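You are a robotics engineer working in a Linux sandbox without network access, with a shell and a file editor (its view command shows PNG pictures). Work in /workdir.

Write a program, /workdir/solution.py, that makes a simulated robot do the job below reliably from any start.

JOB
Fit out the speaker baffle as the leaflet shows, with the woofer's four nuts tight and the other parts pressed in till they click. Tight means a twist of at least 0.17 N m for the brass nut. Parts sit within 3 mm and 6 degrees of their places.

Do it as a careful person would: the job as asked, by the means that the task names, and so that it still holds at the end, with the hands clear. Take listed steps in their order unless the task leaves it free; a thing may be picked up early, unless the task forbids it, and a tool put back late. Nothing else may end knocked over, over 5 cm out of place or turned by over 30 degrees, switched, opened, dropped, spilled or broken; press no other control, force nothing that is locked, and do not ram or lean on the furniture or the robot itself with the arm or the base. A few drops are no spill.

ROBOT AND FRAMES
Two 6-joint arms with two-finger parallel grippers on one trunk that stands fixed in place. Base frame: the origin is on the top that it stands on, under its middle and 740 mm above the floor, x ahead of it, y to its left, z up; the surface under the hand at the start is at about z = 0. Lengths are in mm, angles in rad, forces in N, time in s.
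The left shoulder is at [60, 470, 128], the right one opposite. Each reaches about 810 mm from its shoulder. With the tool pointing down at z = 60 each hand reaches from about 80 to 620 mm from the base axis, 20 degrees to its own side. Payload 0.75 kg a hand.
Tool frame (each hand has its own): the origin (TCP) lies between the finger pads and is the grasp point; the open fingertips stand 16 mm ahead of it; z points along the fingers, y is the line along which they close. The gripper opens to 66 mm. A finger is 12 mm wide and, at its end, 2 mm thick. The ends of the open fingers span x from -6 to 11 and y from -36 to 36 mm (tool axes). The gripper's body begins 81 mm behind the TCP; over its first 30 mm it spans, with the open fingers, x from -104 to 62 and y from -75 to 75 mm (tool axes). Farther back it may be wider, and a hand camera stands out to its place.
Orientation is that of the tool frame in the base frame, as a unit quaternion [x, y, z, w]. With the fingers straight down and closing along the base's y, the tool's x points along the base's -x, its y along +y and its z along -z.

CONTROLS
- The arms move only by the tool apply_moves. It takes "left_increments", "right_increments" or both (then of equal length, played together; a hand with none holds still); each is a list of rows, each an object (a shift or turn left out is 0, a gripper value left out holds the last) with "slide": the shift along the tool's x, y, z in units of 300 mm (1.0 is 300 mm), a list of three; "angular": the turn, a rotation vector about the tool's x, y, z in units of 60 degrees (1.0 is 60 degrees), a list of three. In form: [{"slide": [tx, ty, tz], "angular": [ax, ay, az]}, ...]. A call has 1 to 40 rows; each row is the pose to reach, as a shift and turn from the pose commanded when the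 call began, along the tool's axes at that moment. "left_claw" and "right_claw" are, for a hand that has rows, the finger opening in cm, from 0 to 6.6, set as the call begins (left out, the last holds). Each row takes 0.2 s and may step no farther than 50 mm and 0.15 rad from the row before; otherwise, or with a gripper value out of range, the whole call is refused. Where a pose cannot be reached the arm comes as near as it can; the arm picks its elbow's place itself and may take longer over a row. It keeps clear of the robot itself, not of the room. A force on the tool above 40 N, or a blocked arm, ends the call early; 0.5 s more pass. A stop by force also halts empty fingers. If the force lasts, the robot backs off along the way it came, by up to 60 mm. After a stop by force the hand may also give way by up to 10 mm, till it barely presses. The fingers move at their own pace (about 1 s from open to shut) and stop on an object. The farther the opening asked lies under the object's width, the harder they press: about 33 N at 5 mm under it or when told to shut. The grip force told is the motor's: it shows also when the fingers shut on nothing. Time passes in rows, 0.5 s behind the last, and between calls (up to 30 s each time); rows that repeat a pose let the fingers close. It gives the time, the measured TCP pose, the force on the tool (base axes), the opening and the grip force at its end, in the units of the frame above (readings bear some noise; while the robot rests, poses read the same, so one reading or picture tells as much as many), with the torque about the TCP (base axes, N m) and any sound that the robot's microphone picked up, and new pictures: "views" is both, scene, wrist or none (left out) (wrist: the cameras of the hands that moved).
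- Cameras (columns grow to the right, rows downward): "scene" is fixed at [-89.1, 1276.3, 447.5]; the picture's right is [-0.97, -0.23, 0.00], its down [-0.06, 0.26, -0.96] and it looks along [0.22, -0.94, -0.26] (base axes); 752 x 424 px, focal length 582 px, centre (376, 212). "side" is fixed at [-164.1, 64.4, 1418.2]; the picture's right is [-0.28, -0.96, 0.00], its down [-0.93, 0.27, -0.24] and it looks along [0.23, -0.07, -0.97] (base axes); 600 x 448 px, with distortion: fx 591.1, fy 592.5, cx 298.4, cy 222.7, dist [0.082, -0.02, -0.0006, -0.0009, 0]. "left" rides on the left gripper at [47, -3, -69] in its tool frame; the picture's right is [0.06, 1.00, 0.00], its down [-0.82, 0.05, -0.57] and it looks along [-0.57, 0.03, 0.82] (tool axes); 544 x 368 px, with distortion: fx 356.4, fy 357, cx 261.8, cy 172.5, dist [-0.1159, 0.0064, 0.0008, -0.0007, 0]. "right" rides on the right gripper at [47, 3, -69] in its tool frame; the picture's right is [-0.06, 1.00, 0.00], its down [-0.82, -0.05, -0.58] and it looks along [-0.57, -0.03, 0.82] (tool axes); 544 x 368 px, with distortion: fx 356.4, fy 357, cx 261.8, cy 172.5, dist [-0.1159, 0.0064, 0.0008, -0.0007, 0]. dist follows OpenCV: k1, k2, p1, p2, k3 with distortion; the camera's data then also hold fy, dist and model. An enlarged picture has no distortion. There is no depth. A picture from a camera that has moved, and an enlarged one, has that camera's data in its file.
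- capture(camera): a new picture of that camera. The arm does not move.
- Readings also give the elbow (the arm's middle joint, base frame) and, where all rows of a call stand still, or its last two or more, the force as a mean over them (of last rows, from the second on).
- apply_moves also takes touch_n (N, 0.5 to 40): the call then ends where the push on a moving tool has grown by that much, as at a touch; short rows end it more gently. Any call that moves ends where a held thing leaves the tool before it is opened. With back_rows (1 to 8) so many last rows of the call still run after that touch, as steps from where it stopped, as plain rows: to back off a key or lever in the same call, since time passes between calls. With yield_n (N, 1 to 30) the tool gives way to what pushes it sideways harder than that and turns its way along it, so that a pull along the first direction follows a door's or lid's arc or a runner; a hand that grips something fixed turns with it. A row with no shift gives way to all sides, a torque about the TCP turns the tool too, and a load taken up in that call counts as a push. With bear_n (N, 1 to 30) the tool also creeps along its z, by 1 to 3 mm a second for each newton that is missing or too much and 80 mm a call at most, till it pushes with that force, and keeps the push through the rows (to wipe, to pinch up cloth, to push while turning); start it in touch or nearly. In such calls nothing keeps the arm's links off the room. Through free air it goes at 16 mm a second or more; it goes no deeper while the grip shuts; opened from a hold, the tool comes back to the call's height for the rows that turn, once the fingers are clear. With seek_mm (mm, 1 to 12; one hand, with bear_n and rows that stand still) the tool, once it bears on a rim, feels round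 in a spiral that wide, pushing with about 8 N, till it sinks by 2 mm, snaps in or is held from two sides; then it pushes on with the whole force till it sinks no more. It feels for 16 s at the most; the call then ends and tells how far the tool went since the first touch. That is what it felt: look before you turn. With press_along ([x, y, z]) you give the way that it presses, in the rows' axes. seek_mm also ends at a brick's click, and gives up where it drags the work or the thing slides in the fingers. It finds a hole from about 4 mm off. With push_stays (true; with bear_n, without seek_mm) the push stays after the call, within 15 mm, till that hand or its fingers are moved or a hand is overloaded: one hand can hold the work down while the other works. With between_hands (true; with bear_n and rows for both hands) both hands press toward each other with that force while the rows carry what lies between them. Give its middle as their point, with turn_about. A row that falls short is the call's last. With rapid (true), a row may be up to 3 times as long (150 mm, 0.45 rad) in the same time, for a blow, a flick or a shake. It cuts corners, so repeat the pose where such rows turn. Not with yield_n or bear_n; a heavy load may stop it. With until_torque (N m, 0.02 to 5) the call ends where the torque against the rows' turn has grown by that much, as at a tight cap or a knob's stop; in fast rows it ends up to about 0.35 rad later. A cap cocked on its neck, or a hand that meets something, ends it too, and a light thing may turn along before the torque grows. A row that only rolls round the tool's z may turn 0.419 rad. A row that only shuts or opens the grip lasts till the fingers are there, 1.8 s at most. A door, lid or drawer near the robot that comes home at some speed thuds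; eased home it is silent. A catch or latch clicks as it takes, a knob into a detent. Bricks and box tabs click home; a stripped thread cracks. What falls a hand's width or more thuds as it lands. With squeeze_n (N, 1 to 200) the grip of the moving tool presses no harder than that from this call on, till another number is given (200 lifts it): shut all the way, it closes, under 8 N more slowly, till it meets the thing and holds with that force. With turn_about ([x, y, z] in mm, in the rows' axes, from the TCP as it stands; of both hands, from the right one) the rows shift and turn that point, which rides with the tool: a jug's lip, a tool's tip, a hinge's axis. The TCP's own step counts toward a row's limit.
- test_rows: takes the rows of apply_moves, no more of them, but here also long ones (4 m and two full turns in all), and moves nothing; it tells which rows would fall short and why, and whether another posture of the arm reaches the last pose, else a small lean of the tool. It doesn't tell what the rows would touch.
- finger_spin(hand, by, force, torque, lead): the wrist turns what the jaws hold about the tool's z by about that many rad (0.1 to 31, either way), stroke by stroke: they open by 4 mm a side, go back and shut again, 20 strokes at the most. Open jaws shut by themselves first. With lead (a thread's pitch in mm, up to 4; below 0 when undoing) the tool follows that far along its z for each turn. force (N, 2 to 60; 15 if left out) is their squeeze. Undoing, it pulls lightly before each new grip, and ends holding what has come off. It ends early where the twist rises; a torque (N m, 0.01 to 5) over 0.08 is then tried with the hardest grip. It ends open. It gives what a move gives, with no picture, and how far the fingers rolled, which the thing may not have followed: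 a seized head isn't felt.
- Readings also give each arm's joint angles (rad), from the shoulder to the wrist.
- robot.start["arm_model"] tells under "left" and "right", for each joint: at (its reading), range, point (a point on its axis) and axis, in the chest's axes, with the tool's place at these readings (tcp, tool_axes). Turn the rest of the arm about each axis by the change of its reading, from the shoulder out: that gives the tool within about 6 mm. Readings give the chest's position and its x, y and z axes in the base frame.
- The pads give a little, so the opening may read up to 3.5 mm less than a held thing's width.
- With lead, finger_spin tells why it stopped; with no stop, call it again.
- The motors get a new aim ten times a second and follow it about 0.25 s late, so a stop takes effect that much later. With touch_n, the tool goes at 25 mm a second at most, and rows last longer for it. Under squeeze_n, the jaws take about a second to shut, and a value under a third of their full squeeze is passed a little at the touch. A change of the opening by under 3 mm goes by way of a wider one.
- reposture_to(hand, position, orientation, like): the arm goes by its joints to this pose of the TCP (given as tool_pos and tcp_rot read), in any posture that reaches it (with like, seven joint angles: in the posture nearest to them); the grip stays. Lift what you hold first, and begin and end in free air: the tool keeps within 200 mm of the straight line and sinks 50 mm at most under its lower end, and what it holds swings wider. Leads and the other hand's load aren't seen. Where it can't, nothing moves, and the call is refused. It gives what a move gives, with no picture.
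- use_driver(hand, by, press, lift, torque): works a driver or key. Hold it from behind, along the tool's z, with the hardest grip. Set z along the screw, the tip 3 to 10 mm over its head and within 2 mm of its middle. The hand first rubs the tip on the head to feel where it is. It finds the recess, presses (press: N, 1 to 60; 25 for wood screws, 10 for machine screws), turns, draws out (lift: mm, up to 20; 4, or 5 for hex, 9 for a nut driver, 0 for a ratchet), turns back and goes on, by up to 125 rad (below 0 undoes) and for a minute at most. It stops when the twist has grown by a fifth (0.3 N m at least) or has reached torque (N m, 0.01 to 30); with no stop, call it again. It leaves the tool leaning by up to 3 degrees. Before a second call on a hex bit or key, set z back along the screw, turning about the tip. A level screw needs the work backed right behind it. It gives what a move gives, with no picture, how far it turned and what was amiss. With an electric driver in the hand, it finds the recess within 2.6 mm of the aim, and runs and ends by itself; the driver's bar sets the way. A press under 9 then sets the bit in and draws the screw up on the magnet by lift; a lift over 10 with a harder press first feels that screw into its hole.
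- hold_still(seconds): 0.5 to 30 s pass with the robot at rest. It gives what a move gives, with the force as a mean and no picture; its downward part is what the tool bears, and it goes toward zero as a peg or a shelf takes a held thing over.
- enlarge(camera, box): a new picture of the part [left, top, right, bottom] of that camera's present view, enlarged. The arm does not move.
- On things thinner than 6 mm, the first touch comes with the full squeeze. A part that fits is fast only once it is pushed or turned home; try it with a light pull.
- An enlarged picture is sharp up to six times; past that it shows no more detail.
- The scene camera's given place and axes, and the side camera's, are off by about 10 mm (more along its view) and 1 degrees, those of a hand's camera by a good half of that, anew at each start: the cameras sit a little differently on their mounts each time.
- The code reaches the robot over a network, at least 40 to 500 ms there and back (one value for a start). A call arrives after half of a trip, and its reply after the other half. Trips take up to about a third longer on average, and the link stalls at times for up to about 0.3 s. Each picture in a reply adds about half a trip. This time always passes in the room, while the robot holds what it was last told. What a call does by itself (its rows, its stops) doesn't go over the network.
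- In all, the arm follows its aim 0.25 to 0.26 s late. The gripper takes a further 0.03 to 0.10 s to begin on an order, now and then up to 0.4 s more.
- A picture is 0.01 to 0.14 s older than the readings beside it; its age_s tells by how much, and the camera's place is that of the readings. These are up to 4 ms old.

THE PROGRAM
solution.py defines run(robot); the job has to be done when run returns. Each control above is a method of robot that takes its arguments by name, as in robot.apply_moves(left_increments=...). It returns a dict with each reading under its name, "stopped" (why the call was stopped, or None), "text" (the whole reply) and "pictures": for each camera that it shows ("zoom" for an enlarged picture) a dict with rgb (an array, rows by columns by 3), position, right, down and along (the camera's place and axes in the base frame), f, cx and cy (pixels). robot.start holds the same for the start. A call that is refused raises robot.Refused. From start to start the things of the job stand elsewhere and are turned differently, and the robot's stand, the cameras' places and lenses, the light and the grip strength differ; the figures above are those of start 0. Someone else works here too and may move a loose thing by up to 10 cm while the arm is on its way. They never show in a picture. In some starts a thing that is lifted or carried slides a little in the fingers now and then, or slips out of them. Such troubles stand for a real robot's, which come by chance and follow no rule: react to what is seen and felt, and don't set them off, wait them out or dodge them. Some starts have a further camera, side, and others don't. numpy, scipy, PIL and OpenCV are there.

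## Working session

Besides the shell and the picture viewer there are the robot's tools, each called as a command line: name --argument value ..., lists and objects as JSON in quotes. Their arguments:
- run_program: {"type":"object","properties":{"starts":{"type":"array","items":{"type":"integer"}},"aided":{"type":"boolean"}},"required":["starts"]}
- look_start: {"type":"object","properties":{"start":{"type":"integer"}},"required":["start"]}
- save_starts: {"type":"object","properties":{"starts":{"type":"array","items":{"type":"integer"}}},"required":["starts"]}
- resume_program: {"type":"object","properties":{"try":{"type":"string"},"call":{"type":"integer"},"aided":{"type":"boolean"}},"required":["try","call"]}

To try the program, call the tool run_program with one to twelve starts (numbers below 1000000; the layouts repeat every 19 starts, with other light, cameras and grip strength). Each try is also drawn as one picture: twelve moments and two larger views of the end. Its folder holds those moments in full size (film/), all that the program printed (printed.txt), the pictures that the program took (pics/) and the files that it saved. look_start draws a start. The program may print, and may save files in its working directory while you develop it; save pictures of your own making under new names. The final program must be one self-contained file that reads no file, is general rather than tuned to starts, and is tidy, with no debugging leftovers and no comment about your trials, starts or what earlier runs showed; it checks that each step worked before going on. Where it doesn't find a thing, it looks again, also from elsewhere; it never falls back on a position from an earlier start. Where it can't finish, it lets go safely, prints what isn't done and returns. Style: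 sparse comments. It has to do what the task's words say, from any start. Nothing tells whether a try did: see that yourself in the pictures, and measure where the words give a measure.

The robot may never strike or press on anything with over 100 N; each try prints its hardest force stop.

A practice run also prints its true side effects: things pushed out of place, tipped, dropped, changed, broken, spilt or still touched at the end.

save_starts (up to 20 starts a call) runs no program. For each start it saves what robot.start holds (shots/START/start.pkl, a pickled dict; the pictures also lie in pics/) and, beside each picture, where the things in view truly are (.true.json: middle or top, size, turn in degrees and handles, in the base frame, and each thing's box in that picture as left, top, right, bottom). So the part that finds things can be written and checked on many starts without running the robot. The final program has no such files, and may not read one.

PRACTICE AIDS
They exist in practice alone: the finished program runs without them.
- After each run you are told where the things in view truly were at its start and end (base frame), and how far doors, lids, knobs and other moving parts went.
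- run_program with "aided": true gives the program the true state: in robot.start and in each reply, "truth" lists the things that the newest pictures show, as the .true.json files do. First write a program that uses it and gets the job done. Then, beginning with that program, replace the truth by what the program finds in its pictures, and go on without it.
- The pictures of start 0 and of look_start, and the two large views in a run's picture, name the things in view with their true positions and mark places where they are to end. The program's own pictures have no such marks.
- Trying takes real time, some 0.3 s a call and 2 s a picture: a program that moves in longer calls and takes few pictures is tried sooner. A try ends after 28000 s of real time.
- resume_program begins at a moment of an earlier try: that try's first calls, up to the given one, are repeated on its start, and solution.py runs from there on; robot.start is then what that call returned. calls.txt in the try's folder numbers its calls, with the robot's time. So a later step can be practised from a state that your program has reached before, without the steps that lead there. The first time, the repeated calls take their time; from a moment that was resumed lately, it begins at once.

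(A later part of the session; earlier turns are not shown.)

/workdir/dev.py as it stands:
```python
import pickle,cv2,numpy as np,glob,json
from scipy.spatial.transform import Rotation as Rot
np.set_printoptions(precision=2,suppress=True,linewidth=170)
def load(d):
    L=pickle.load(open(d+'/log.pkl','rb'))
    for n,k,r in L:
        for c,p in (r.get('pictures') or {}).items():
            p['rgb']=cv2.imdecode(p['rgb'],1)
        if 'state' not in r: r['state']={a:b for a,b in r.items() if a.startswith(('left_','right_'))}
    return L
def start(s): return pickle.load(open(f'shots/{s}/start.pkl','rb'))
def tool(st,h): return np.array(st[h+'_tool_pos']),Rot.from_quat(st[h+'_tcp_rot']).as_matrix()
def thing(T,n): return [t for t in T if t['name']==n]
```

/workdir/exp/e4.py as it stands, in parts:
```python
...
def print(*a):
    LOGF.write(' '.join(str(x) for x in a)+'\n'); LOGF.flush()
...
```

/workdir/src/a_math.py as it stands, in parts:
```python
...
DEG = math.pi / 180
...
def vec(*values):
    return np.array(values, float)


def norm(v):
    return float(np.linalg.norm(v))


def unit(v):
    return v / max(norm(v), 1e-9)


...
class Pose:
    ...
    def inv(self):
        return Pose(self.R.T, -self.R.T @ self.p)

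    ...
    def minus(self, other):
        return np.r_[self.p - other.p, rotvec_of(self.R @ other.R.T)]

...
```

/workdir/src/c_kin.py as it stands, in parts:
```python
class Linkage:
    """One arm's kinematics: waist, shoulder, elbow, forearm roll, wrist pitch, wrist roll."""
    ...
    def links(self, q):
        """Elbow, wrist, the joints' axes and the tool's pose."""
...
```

View /workdir/tmp/m.png

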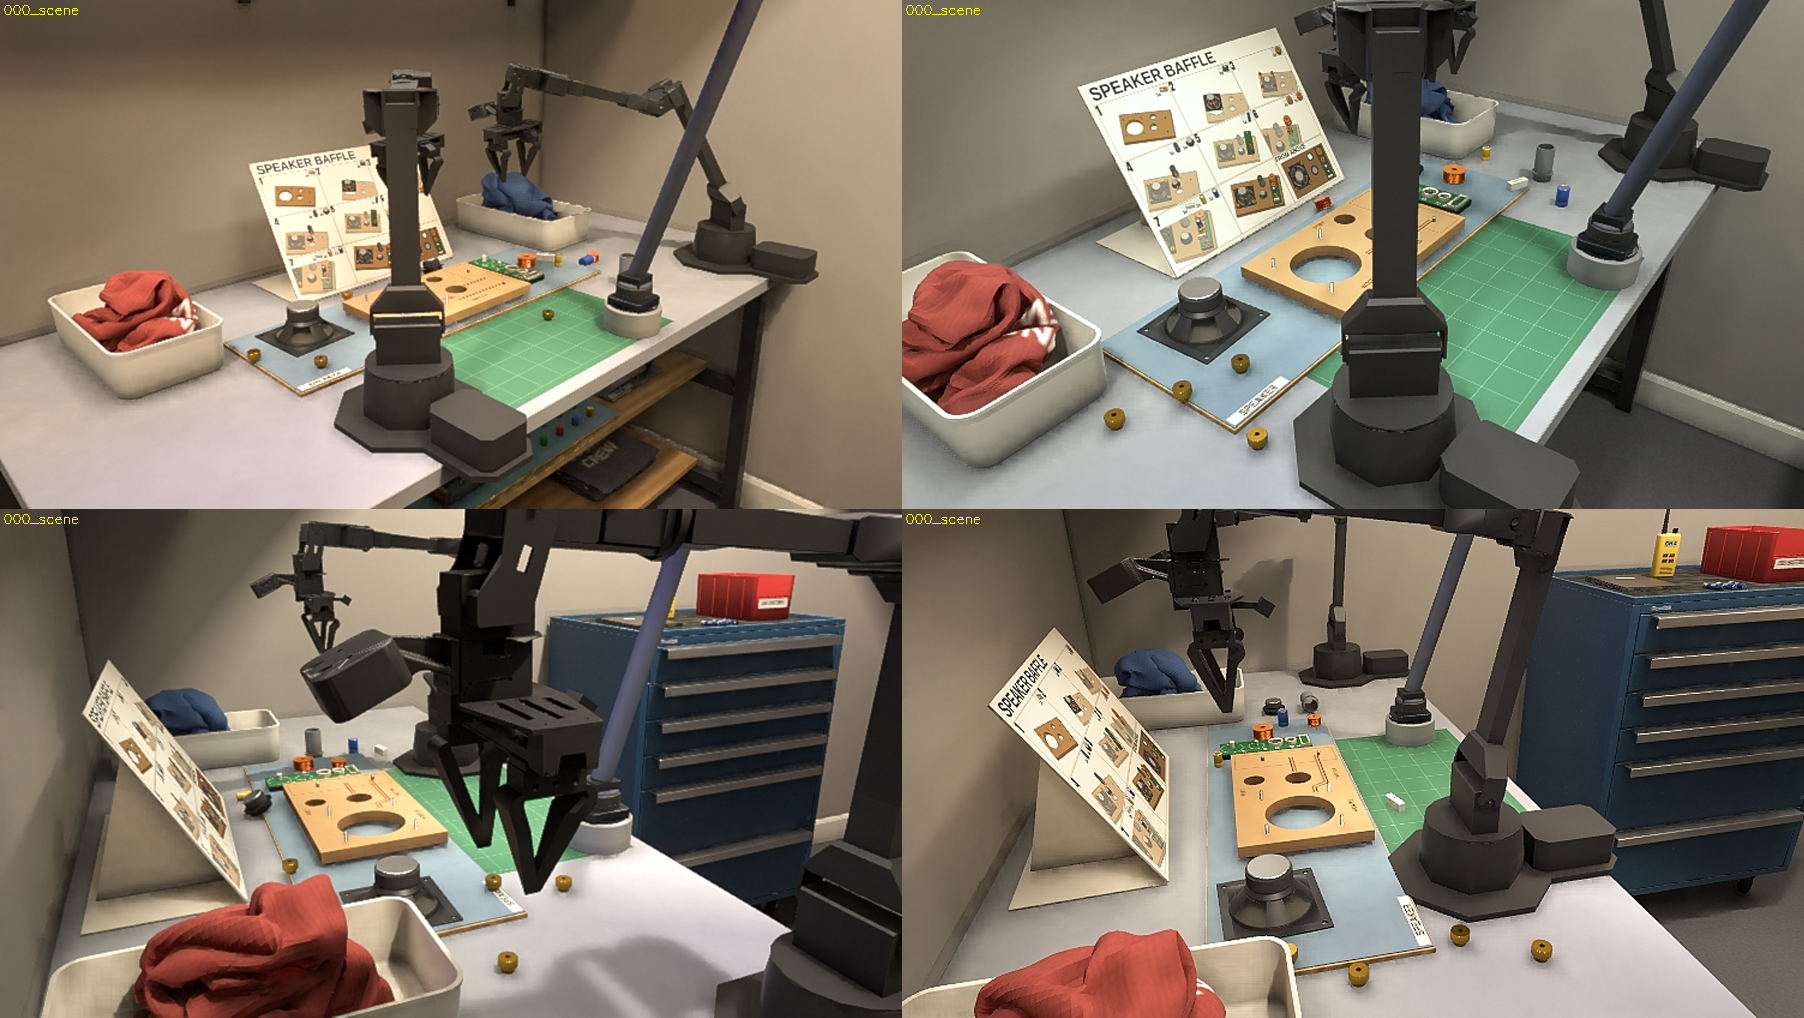

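```bash
cd /workdir; cat > tmp/t7.py <<'E'
import sys; sys.path.insert(0,'/workdir')
from dev import *
exec(open('/workdir/tmp/v1.py').read()); exec(open('/workdir/src/c_kin.py').read())
d=start(0); print({k:v for k,v in d['pictures']['left'].items() if k!='rgb'})
sets=[]
for run in ('runs/006_start14','runs/006_start2'):
    L=load(run); am=L[0][2]['arm_model']
    for h in ('right','left'):
        K=Linkage(am[h],vec(0,0,128))
        O=[o for o in pickle.load(open(run+'/fits.pkl','rb')) if o['sc']>0.72 and o['N']>150 and o['h']==h]
        for o in O:
            q=np.array(o['state'][h+'_joint angles'])[K.JOINTS]*K.signs; el,wr,ax,T=K.links(q); pts=[K.shoulder,K.shoulder,el,el,wr,wr]
            cam=Pose(*o['cam']); true=Pose(*o['true']); P=Pose(*o['P']); e=(true@P.inv()@cam).minus(cam)
            Jj=np.array([np.r_[np.cross(a,cam.p-p),a] for p,a in zip(pts,ax)]).T
            Jc=np.zeros((6,6)); Jc[:3,:3]=T.R; Jc[3:,3:]=T.R
            m=[(K.shoulder*.3+el*.7,1.0,1),((el+wr)/2,.8,2),(wr*.55+T.p*.45,1.0,5)]
            tau=np.array([sum(np.cross(c-p,(0,0,-9.81e-3*w))@a for c,w,l in m if l>=j) for j,(p,a) in enumerate(zip(pts,ax))])
            taux=np.array([np.cross(T.R[:,0]*-10,(0,0,-9.81e-3))@a for a in ax])
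            Jb=np.zeros((6,6)); Jb[:3,:3]=np.eye(3)
            for i in range(3): Jb[:,3+i]=np.r_[np.cross(np.eye(3)[i],cam.p-K.shoulder),np.eye(3)[i]]
            Jl=np.zeros((6,3)); Jl[:3,0]=unit(el-K.shoulder); Jl[:3,1]=unit(wr-el); Jl[:3,2]=ax[1]
            o.update(e=e,Jj=Jj,Jc=Jc,tau=tau,taux=taux,Jb=Jb,q=q,Jl=Jl,tp=T.p)
            M=np.eye(6); dv=P.p-cam.p; M[:3,3:]=np.array([[0,dv[2],-dv[1]],[-dv[2],0,dv[0]],[dv[1],-dv[0],0]])
            cov=np.linalg.inv(M.T@o['H']@M)+np.diag([.3**2]*3+[.001**2]*3); o['L']=np.linalg.cholesky(np.linalg.inv(cov)).T; o['M']=M
        sets.append((run[-7:],h,O))
B={'dq':(lambda o:o['Jj'],[.03]*6,1/DEG),'cam':(lambda o:o['Jc'][:,:3],[5]*3,1),'camr':(lambda o:o['Jc'][:,3:],[.007]*3,1/DEG),'sag':(lambda o:(o['Jj']*o['tau'])[:,1:5],[.01,.01,.05,.05],1/DEG),
'base':(lambda o:o['Jb'][:,:3],[5]*3,1),'baser':(lambda o:o['Jb'][:,3:5],[.01]*2,1/DEG),'comx':(lambda o:(o['Jj']*o['taux'])[:,3:],[.05]*3,1/DEG),'len':(lambda o:o['Jl'],[3]*3,1),
'gain':(lambda o:o['Jj']*(o['q']-vec(0,.5,1.5,0,1.2,0)),[.02]*6,100),'sin':(lambda o:np.hstack([o['Jj']*np.sin(o['q']),o['Jj']*np.cos(o['q'])]),[.01]*12,1/DEG),
'drop':(lambda o:np.array([[0,0,-1.,0,0,0]]).T*(norm(o['tp'][:2]-vec(60,470 if o['h']=='left' else -470))/500)**2,[15],1)}
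for names in (['sag'],['sag','base'],['sag','base','baser'],['sag','base','comx'],['sag','base','len'],['sag','base','gain'],['sag','base','drop'],['sag','base','sin']):
    names=['dq','cam','camr']+names; print(names[3:])
    for run,h,O in sets:
        f=lambda o:np.hstack([B[n][0](o) for n in names]); sd=np.concatenate([B[n][1] for n in names])
        A=np.vstack([o['L']@f(o) for o in O]+[np.diag(1/sd)]); y=np.concatenate([o['L']@o['e'] for o in O]+[np.zeros(len(sd))])
        x=np.linalg.lstsq(A,y,rcond=None)[0]; res=np.array([o['M']@(o['e']-f(o)@x) for o in O]); i=0; s=''
        for n in names:
            k=len(B[n][1]); 
            if n not in('dq','cam','camr'): s+=f' {n}{x[i:i+k]*B[n][2]}'
            i+=k
        print('  ',h[0],len(O),'chi',round(np.std(A@x-y),2),res.std(0)[:3].round(1),(res.std(0)[3:]/DEG).round(2),s)
E
python3 tmp/t7.py
```

```text
{'position': array([272.2, 152.2, 338.7]), 'right': array([-0.06,  1.  ,  0.01]), 'down': array([0.82, 0.04, 0.57]), 'along': array([ 0.57,  0.04, -0.82]), 'f': 356.4, 'cx': 261.8, 'cy': 172.5, 'fy': 357.0, 'dist': array([-0.12,  0.01,  0.  , -0.  ,  0.  ]), 'model': 'radial', 'age_s': 0.077}
['sag']
   r 26 chi 1.62 [1.2 0.4 0.7] [0.22 0.18 0.14]  sag[0.04 0.14 1.74 1.11]
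   l 27 chi 1.69 [1.1 0.4 1. ] [0.16 0.23 0.17]  sag[-0.01  0.37  0.82 -0.33]
   r 25 chi 2.03 [1.  0.9 0.9] [0.37 0.25 0.13]  sag[ 0.05 -0.14  2.08  1.32]
   l 25 chi 1.42 [0.4 0.4 0.6] [0.35 0.4  0.12]  sag[ 0.04 -0.15  1.42  1.03]
['sag', 'base']
   r 26 chi 1.33 [1.1 0.3 0.6] [0.12 0.2  0.1 ]  sag[-0.02  0.27  0.03  0.06] base[-6.86  0.02 -6.54]
   l 27 chi 1.66 [1.  0.4 1. ] [0.16 0.22 0.17]  sag[ 0.01  0.38  0.72 -0.45] base[-1.19 -1.59 -3.06]
   r 25 chi 1.4 [0.5 0.8 0.9] [0.2  0.18 0.07]  sag[-0.01  0.04 -0.04  0.3 ] base[-12.69   1.01  -7.81]
   l 25 chi 1.41 [0.4 0.4 0.6] [0.33 0.4  0.12]  sag[ 0.03 -0.17  1.39  1.04] base[1.33 0.79 0.17]
['sag', 'base', 'baser']
   r 26 chi 1.33 [1.1 0.3 0.6] [0.12 0.2  0.1 ]  sag[-0.02  0.27  0.06  0.07] base[-6.94  0.1  -6.53] baser[ 0.07 -0.  ]
   l 27 chi 1.65 [1.  0.4 1. ] [0.16 0.22 0.17]  sag[ 0.01  0.38  0.77 -0.44] base[-0.88 -1.47 -2.98] baser[ 0.05 -0.09]
   r 25 chi 1.39 [0.5 0.8 0.9] [0.2  0.18 0.07]  sag[-0.01  0.03 -0.15  0.25] base[-12.75   0.91  -7.81] baser[-0.17  0.05]
   l 25 chi 1.38 [0.4 0.4 0.6] [0.32 0.4  0.12]  sag[ 0.03 -0.21  1.01  0.9 ] base[0.59 0.67 0.06] baser[0.81 0.42]
['sag', 'base', 'comx']
   r 26 chi 1.32 [1.1 0.3 0.6] [0.12 0.2  0.1 ]  sag[-0.02  0.26  0.05  0.14] base[-6.97 -0.05 -6.1 ] comx[ 0.51  0.66 -0.19]
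   l 27 chi 1.65 [1.  0.4 1. ] [0.16 0.22 0.17]  sag[ 0.01  0.38  0.75 -0.48] base[-1.16 -1.71 -3.24] comx[-0.83 -1.02 -0.64]
   r 25 chi 1.38 [0.5 0.8 0.9] [0.2  0.18 0.07]  sag[-0.01  0.04  0.03  0.18] base[-12.72   0.92  -7.3 ] comx[ 0.65 -0.03 -0.35]
   l 25 chi 1.39 [0.4 0.4 0.6] [0.33 0.4  0.12]  sag[ 0.04 -0.15  1.4   0.96] base[ 1.33  0.67 -0.43] comx[-0.77 -1.01 -2.59]
['sag', 'base', 'len']
   r 26 chi 1.32 [1.1 0.3 0.6] [0.12 0.19 0.1 ]  sag[-0.03  0.3   0.05 -0.04] base[-6.39  0.43 -6.88] len[ 0.09 -0.7   0.06]
   l 27 chi 1.64 [1.  0.4 1. ] [0.16 0.22 0.17]  sag[ 0.02  0.29  0.8  -0.32] base[-0.05 -0.39 -2.25] len[-0.23  0.81 -1.98]
   r 25 chi 1.37 [0.5 0.8 0.9] [0.2  0.18 0.06]  sag[-0.03  0.06 -0.05  0.08] base[-12.12   0.83  -8.07] len[ 0.59 -0.55  0.97]
   l 25 chi 1.35 [0.4 0.3 0.6] [0.33 0.4  0.12]  sag[ 0.04 -0.04  1.33  0.63] base[3.99 1.13 0.74] len[-1.08 -0.5  -3.35]
['sag', 'base', 'gain']
   r 26 chi 1.3 [1.1 0.3 0.6] [0.12 0.2  0.1 ]  sag[-0.01  0.22  0.54 -0.1 ] base[-6.64 -0.43 -6.61] gain[-0.22 -0.25 -0.14  0.66 -0.21 -0.05]
   l 27 chi 1.62 [1.  0.4 1. ] [0.16 0.22 0.17]  sag[ 0.04  0.27  1.7  -0.03] base[-1.55 -1.57 -2.43] gain[0.04 0.01 0.42 1.55 0.51 0.08]
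   r 25 chi 1.35 [0.5 0.8 0.9] [0.2  0.17 0.06]  sag[ 0.09 -0.16  0.85 -0.27] base[-12.37   2.61 -10.46] gain[ 0.55 -0.96 -0.27  1.44 -0.83  0.09]
   l 25 chi 1.35 [0.4 0.4 0.6] [0.32 0.4  0.12]  sag[-0.01 -0.01  1.13  1.46] base[0.79 2.11 1.58] gain[-0.6   0.32  0.11 -0.36  0.81  0.03]
['sag', 'base', 'drop']
   r 26 chi 1.32 [1.1 0.3 0.6] [0.11 0.19 0.1 ]  sag[-0.05  0.18 -0.02 -0.1 ] base[-6.48  0.26 -5.02] drop[2.87]
   l 27 chi 1.66 [1.  0.4 0.9] [0.16 0.22 0.17]  sag[ 0.04  0.49  0.82 -0.47] base[-1.15 -1.63 -4.32] drop[-1.61]
   r 25 chi 1.36 [0.5 0.8 0.8] [0.19 0.18 0.07]  sag[-0.07 -0.1  -0.14 -0.1 ] base[-11.83   1.46  -5.24] drop[5.27]
   l 25 chi 1.4 [0.4 0.4 0.7] [0.33 0.4  0.12]  sag[ 0.01 -0.3   1.31  1.04] base[1.55 0.93 1.39] drop[1.93]
['sag', 'base', 'sin']
   r 26 chi 1.27 [1.1 0.3 0.6] [0.12 0.2  0.1 ]  sag[-0.03  0.16  0.3   0.01] base[-6.64 -0.46 -6.59] sin[-0.18 -0.26  0.2   0.15 -0.32 -0.05  0.09 -0.31  0.23  0.19  0.17 -0.01]
   l 27 chi 1.57 [1.  0.4 0.9] [0.16 0.22 0.16]  sag[0.02 0.17 1.13 0.38] base[-1.29 -1.59 -2.49] sin[-0.2  -0.09  0.82  0.31 -0.68  0.04  0.02 -0.54  0.24  0.06 -0.25 -0.13]
   r 25 chi 1.32 [0.5 0.8 0.9] [0.2  0.17 0.06]  sag[ 0.06 -0.22  0.37 -0.05] base[-12.74   2.09  -9.48] sin[ 0.15 -0.5   0.16  0.39  0.01  0.04 -0.18 -0.07  0.2   0.29  0.36 -0.03]
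   l 25 chi 1.3 [0.4 0.4 0.6] [0.31 0.38 0.11]  sag[-0.02 -0.07  1.05  1.43] base[0.78 1.09 0.66] sin[-0.35  0.28  0.33 -0.4  -0.41  0.06 -0.11 -0.09  0.1  -0.92 -0.27 -0.02]
```

```bash
cd /workdir; python3 - <<'E'
import re
s=open('tmp/t7.py').read()
s=s.replace("print({k:v for k,v in d['pictures']['left'].items() if k!='rgb'})","print(list(d['pictures']['left']['right']),list(d['pictures']['left']['position']))")
s=s.replace("        for o in O:\n            q=","        Q=[tuple(r['state'][h+'_joint angles']) for n,k,r in L if h+'_joint angles' in r['state']]\n        for o in O:\n            i=Q.index(tuple(o['state'][h+'_joint angles'])); dirs=np.zeros(6)\n            for a,b in zip(Q[:i],Q[1:i+1]):\n                dd=(np.array(b)-a)[K.JOINTS]*K.signs; dirs=np.where(abs(dd)>.01,np.sign(dd),dirs)\n            o['dirs']=dirs\n            q=")
s=s.replace("B={","B={'lash':(lambda o:o['Jj']*o['dirs'],[.01]*6,1/DEG),'glash':(lambda o:(o['Jj']*np.tanh(o['tau']/.05))[:,3:5],[.01]*2,1/DEG),")
s=re.sub(r"for names in \(.*\):\n","for names in (['sag','base','lash'],['sag','base','glash'],['sag','base']):\n",s)
s+="        if len(names)==5 and 'start2' in run: print(np.c_[[o['q'] for o in O],res[:,:3],res[:,3:]/DEG,[o['sc'] for o in O],[o['N'] for o in O]].round(1))\n"
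open('tmp/t8.py','w').write(s)
E
python3 tmp/t8.py
```

```text
[np.float64(-0.0602), np.float64(0.9982), np.float64(0.0101)] [np.float64(272.2), np.float64(152.2), np.float64(338.7)]
['sag', 'base', 'lash']
   r 26 chi 1.16 [0.9 0.4 0.5] [0.12 0.19 0.1 ]  sag[0.01 0.31 0.19 0.19] base[-7.53  0.82 -6.95] lash[-0.06 -0.04 -0.05 -0.04 -0.02  0.01]
   l 27 chi 1.46 [0.7 0.5 0.9] [0.16 0.22 0.15]  sag[-0.01  0.28  1.19 -0.2 ] base[-0.98 -0.15  1.13] lash[-0.07 -0.05 -0.04 -0.04  0.06 -0.04]
   r 25 chi 1.36 [0.5 0.8 0.9] [0.2  0.18 0.07]  sag[-0.01  0.03 -0.01  0.3 ] base[-12.8    0.85  -7.44] lash[-0.01  0.01  0.03  0.01  0.02  0.02]
   l 25 chi 1.37 [0.4 0.4 0.6] [0.34 0.4  0.12]  sag[ 0.03 -0.17  1.39  1.04] base[1.2  0.84 0.25] lash[-0.   -0.01 -0.02  0.    0.02 -0.  ]
['sag', 'base', 'glash']
   r 26 chi 1.32 [1.1 0.3 0.6] [0.12 0.2  0.1 ]  sag[-0.02  0.3  -0.1  -0.41] base[-6.89 -0.19 -6.33] glash[0.03 0.07]
   l 27 chi 1.64 [1.  0.4 1. ] [0.15 0.21 0.17]  sag[ 0.    0.39  1.38 -0.94] base[-1.28 -1.3  -2.84] glash[-0.07  0.12]
   r 25 chi 1.38 [0.5 0.8 0.9] [0.2  0.18 0.07]  sag[-0.01  0.03 -0.06  0.73] base[-12.66   1.08  -7.82] glash[ 0.01 -0.06]
   l 25 chi 1.39 [0.4 0.4 0.6] [0.33 0.4  0.12]  sag[ 0.03 -0.14  1.48  1.2 ] base[1.51 1.03 0.44] glash[-0.03 -0.05]
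['sag', 'base']
   r 26 chi 1.33 [1.1 0.3 0.6] [0.12 0.2  0.1 ]  sag[-0.02  0.27  0.03  0.06] base[-6.86  0.02 -6.54]
   l 27 chi 1.66 [1.  0.4 1. ] [0.16 0.22 0.17]  sag[ 0.01  0.38  0.72 -0.45] base[-1.19 -1.59 -3.06]
   r 25 chi 1.4 [0.5 0.8 0.9] [0.2  0.18 0.07]  sag[-0.01  0.04 -0.04  0.3 ] base[-12.69   1.01  -7.81]
[[  1.    0.1   1.7   0.1   1.3  -0.8   0.5   1.3  -0.6   0.2  -0.2   0.    0.8 298. ]
 [  1.2   0.4   1.4  -0.    1.5  -0.2  -0.3  -0.7   0.2  -0.1   0.2   0.    0.8 231. ]
 [  1.1   0.4   1.3  -0.    1.6  -0.4  -0.1  -0.3   0.2  -0.1   0.1   0.    0.8 285. ]
 [  1.2   0.7   0.7   0.1   1.7   1.4  -0.1  -0.2  -0.4   0.2   0.   -0.    0.8 245. ]
 [  1.1   0.8   0.3  -0.1   2.2  -0.8   0.1  -0.2   0.8  -0.2   0.2   0.    0.8 305. ]
 [  1.4   0.7   0.4  -0.    2.    1.7   0.3   0.1  -0.3   0.2  -0.2   0.    0.8 296. ]
 [  1.4   0.7   0.4  -0.    2.    1.7   0.5  -0.6  -0.8   0.1  -0.1  -0.    0.8 298. ]
 [  1.4   0.7   0.5  -0.    2.    1.7  -0.    0.2  -0.7   0.2  -0.2   0.1   0.8 315. ]
 [  1.3   0.8   0.2   0.    2.2   1.3  -0.9  -1.8  -2.3  -0.5   0.2  -0.1   0.8 284. ]
 [  1.2   0.9   0.3   0.1   2.1   0.4   0.    0.   -1.5  -0.1  -0.1   0.2   0.7 220. ]
 [  1.1   0.5   0.9   0.1   2.    0.4   0.   -0.5  -0.2  -0.2  -0.2  -0.1   0.8 270. ]
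 [  1.1   0.6   0.7   0.4   1.9   1.6   0.2  -0.2  -0.6  -0.   -0.2   0.    0.8 287. ]
 [  1.1   0.2   1.6   0.    1.3  -0.5  -0.1  -0.4   0.6  -0.1   0.2  -0.    0.8 284. ]
 [  1.4   0.3   1.3  -0.5   1.6  -1.5  -0.1   0.1   0.3  -0.1   0.3  -0.1   0.8 200. ]
 [  1.4   0.3   1.3  -0.5   1.6  -1.5   0.1   0.1   0.3  -0.    0.1  -0.    0.7 214. ]
 [  1.4   0.3   1.3  -0.5   1.6  -1.5  -0.3  -0.1   0.1  -0.1   0.4  -0.1   0.8 187. ]
 [  1.4   0.6   0.7  -0.5   2.   -1.4   0.3  -0.    0.2   0.1  -0.1   0.    0.8 261. ]
 [  1.4   0.7   0.4  -0.5   2.2  -1.3   0.1   0.    0.5   0.1   0.    0.    0.8 274. ]
 [  1.3   0.1   1.6  -0.1   1.3   0.7  -0.3  -0.1   0.2  -0.   -0.   -0.1   0.8 280. ]
 [  1.3   0.1   1.6  -0.1   1.3   0.7   0.4   0.1   0.1  -0.1  -0.   -0.1   0.8 260. ]
 [  1.3   0.1   1.7  -0.1   1.3   0.7  -0.8   0.1  -0.   -0.   -0.   -0.    0.8 279. ]
 [  1.2   0.6   0.9   0.1   1.7   0.7  -0.5  -0.2  -0.4   0.    0.    0.    0.8 215. ]
 [  1.2   0.9   0.3   0.1   2.1   0.7   1.5   3.1   2.7   0.6  -0.3   0.    0.8 253. ]
 [  1.2   0.9   0.3   0.1   2.1   0.7   0.4   0.2   0.3   0.1  -0.2   0.    0.8 258. ]
 [  0.8   0.    1.9   0.    1.2  -1.3   0.2  -0.5  -0.   -0.1   0.    0.    0.9 195. ]]
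   l 25 chi 1.41 [0.4 0.4 0.6] [0.33 0.4  0.12]  sag[ 0.03 -0.17  1.39  1.04] base[1.33 0.79 0.17]
[[ -1.3   0.2   1.4   0.    1.6  -0.4  -0.   -0.3  -0.2   0.   -0.1   0.1   0.8 309. ]
 [ -1.2   0.3   1.4  -0.1   1.6  -0.8  -0.3  -0.2  -0.   -0.1   0.1  -0.1   0.8 293. ]
 [ -1.    0.3   1.4  -0.    1.4   1.1   0.2  -0.7   0.5  -0.1   0.2  -0.1   0.8 190. ]
 [ -1.1   0.7   0.6  -0.1   2.2   0.1  -0.4   0.3   0.8  -0.1   0.4  -0.2   0.8 278. ]
 [ -0.9   0.7   0.8  -0.4   2.1  -0.8   0.3  -0.2  -0.9   0.7  -0.6   0.1   0.8 229. ]
 [ -0.9   0.7   0.8  -0.4   2.1  -0.8   0.6  -0.4  -0.9   0.8  -0.5   0.1   0.8 227. ]
 [ -0.9   0.6   0.8  -0.4   2.1  -0.8  -0.1  -0.4  -2.2   1.1  -1.5   0.3   0.7 241. ]
 [ -1.    0.1   1.7  -0.    1.4   0.6  -0.5  -0.7   0.4   0.    0.1  -0.1   0.8 271. ]
 [ -1.1   0.7   0.7  -0.    2.1  -0.1   0.3   0.4   0.7  -0.1   0.3  -0.1   0.8 228. ]
 [ -1.    0.4   1.    0.1   1.8   1.3   0.    0.1   0.   -0.1  -0.2  -0.2   0.8 256. ]
 [ -1.1   0.3   1.4  -0.1   1.8  -0.2  -0.7  -0.1   0.5   0.1   0.4  -0.    0.8 263. ]
 [ -1.4   0.5   0.7   0.5   2.1   1.3   0.3   0.3   0.1   0.2  -0.3   0.1   0.8 286. ]
 [ -1.4   0.6   0.7   0.5   2.1   1.3   0.2   0.4   0.4   0.2  -0.3   0.2   0.8 286. ]
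 [ -1.4   0.6   0.7   0.5   2.1   1.3  -0.3   0.4   0.1   0.2  -0.3   0.1   0.8 278. ]
 [ -1.1   0.6   1.    0.    1.9   0.2   0.2   0.1   0.6   0.1   0.2   0.    0.8 232. ]
 [ -1.2   0.5   1.1  -0.1   1.5  -2.1  -0.3   0.9   0.1  -0.6  -0.   -0.2   0.8 234. ]
 [ -1.3   0.1   1.5   0.    1.5  -1.8  -0.8   0.4  -0.8   0.2   0.1   0.1   0.8 253. ]
 [ -1.1   0.2   1.5  -0.    1.4  -0.4   0.6   0.1   0.4   0.1  -0.1   0.2   0.7 250. ]
 [ -1.1   0.4   1.3   0.2   1.5   1.7   0.1  -0.   -0.4  -0.    0.3  -0.1   0.7 216. ]
 [ -1.1   0.4   1.3   0.2   1.5   1.7   0.7  -0.3  -0.2   0.1   0.4  -0.1   0.7 202. ]
 [ -1.1   0.4   1.3   0.2   1.4   1.7  -0.   -0.2  -0.5  -0.    0.3  -0.1   0.8 217. ]
 [ -1.2   0.7   0.6   0.1   2.2   0.4  -0.4   0.7   0.6   0.1   0.2  -0.    0.8 265. ]
 [ -1.2   0.3   1.5  -0.    1.4  -1.4  -0.    0.4  -0.1   0.1   0.   -0.    0.8 193. ]
 [ -1.1   0.1   1.5  -0.1   1.7  -0.4  -0.6  -0.4   0.1   0.    0.3  -0.    0.8 279. ]
 [ -1.3   0.2   1.4   0.1   1.5  -1.   -0.1   0.3  -0.1  -0.   -0.1  -0.1   0.8 287. ]]
```

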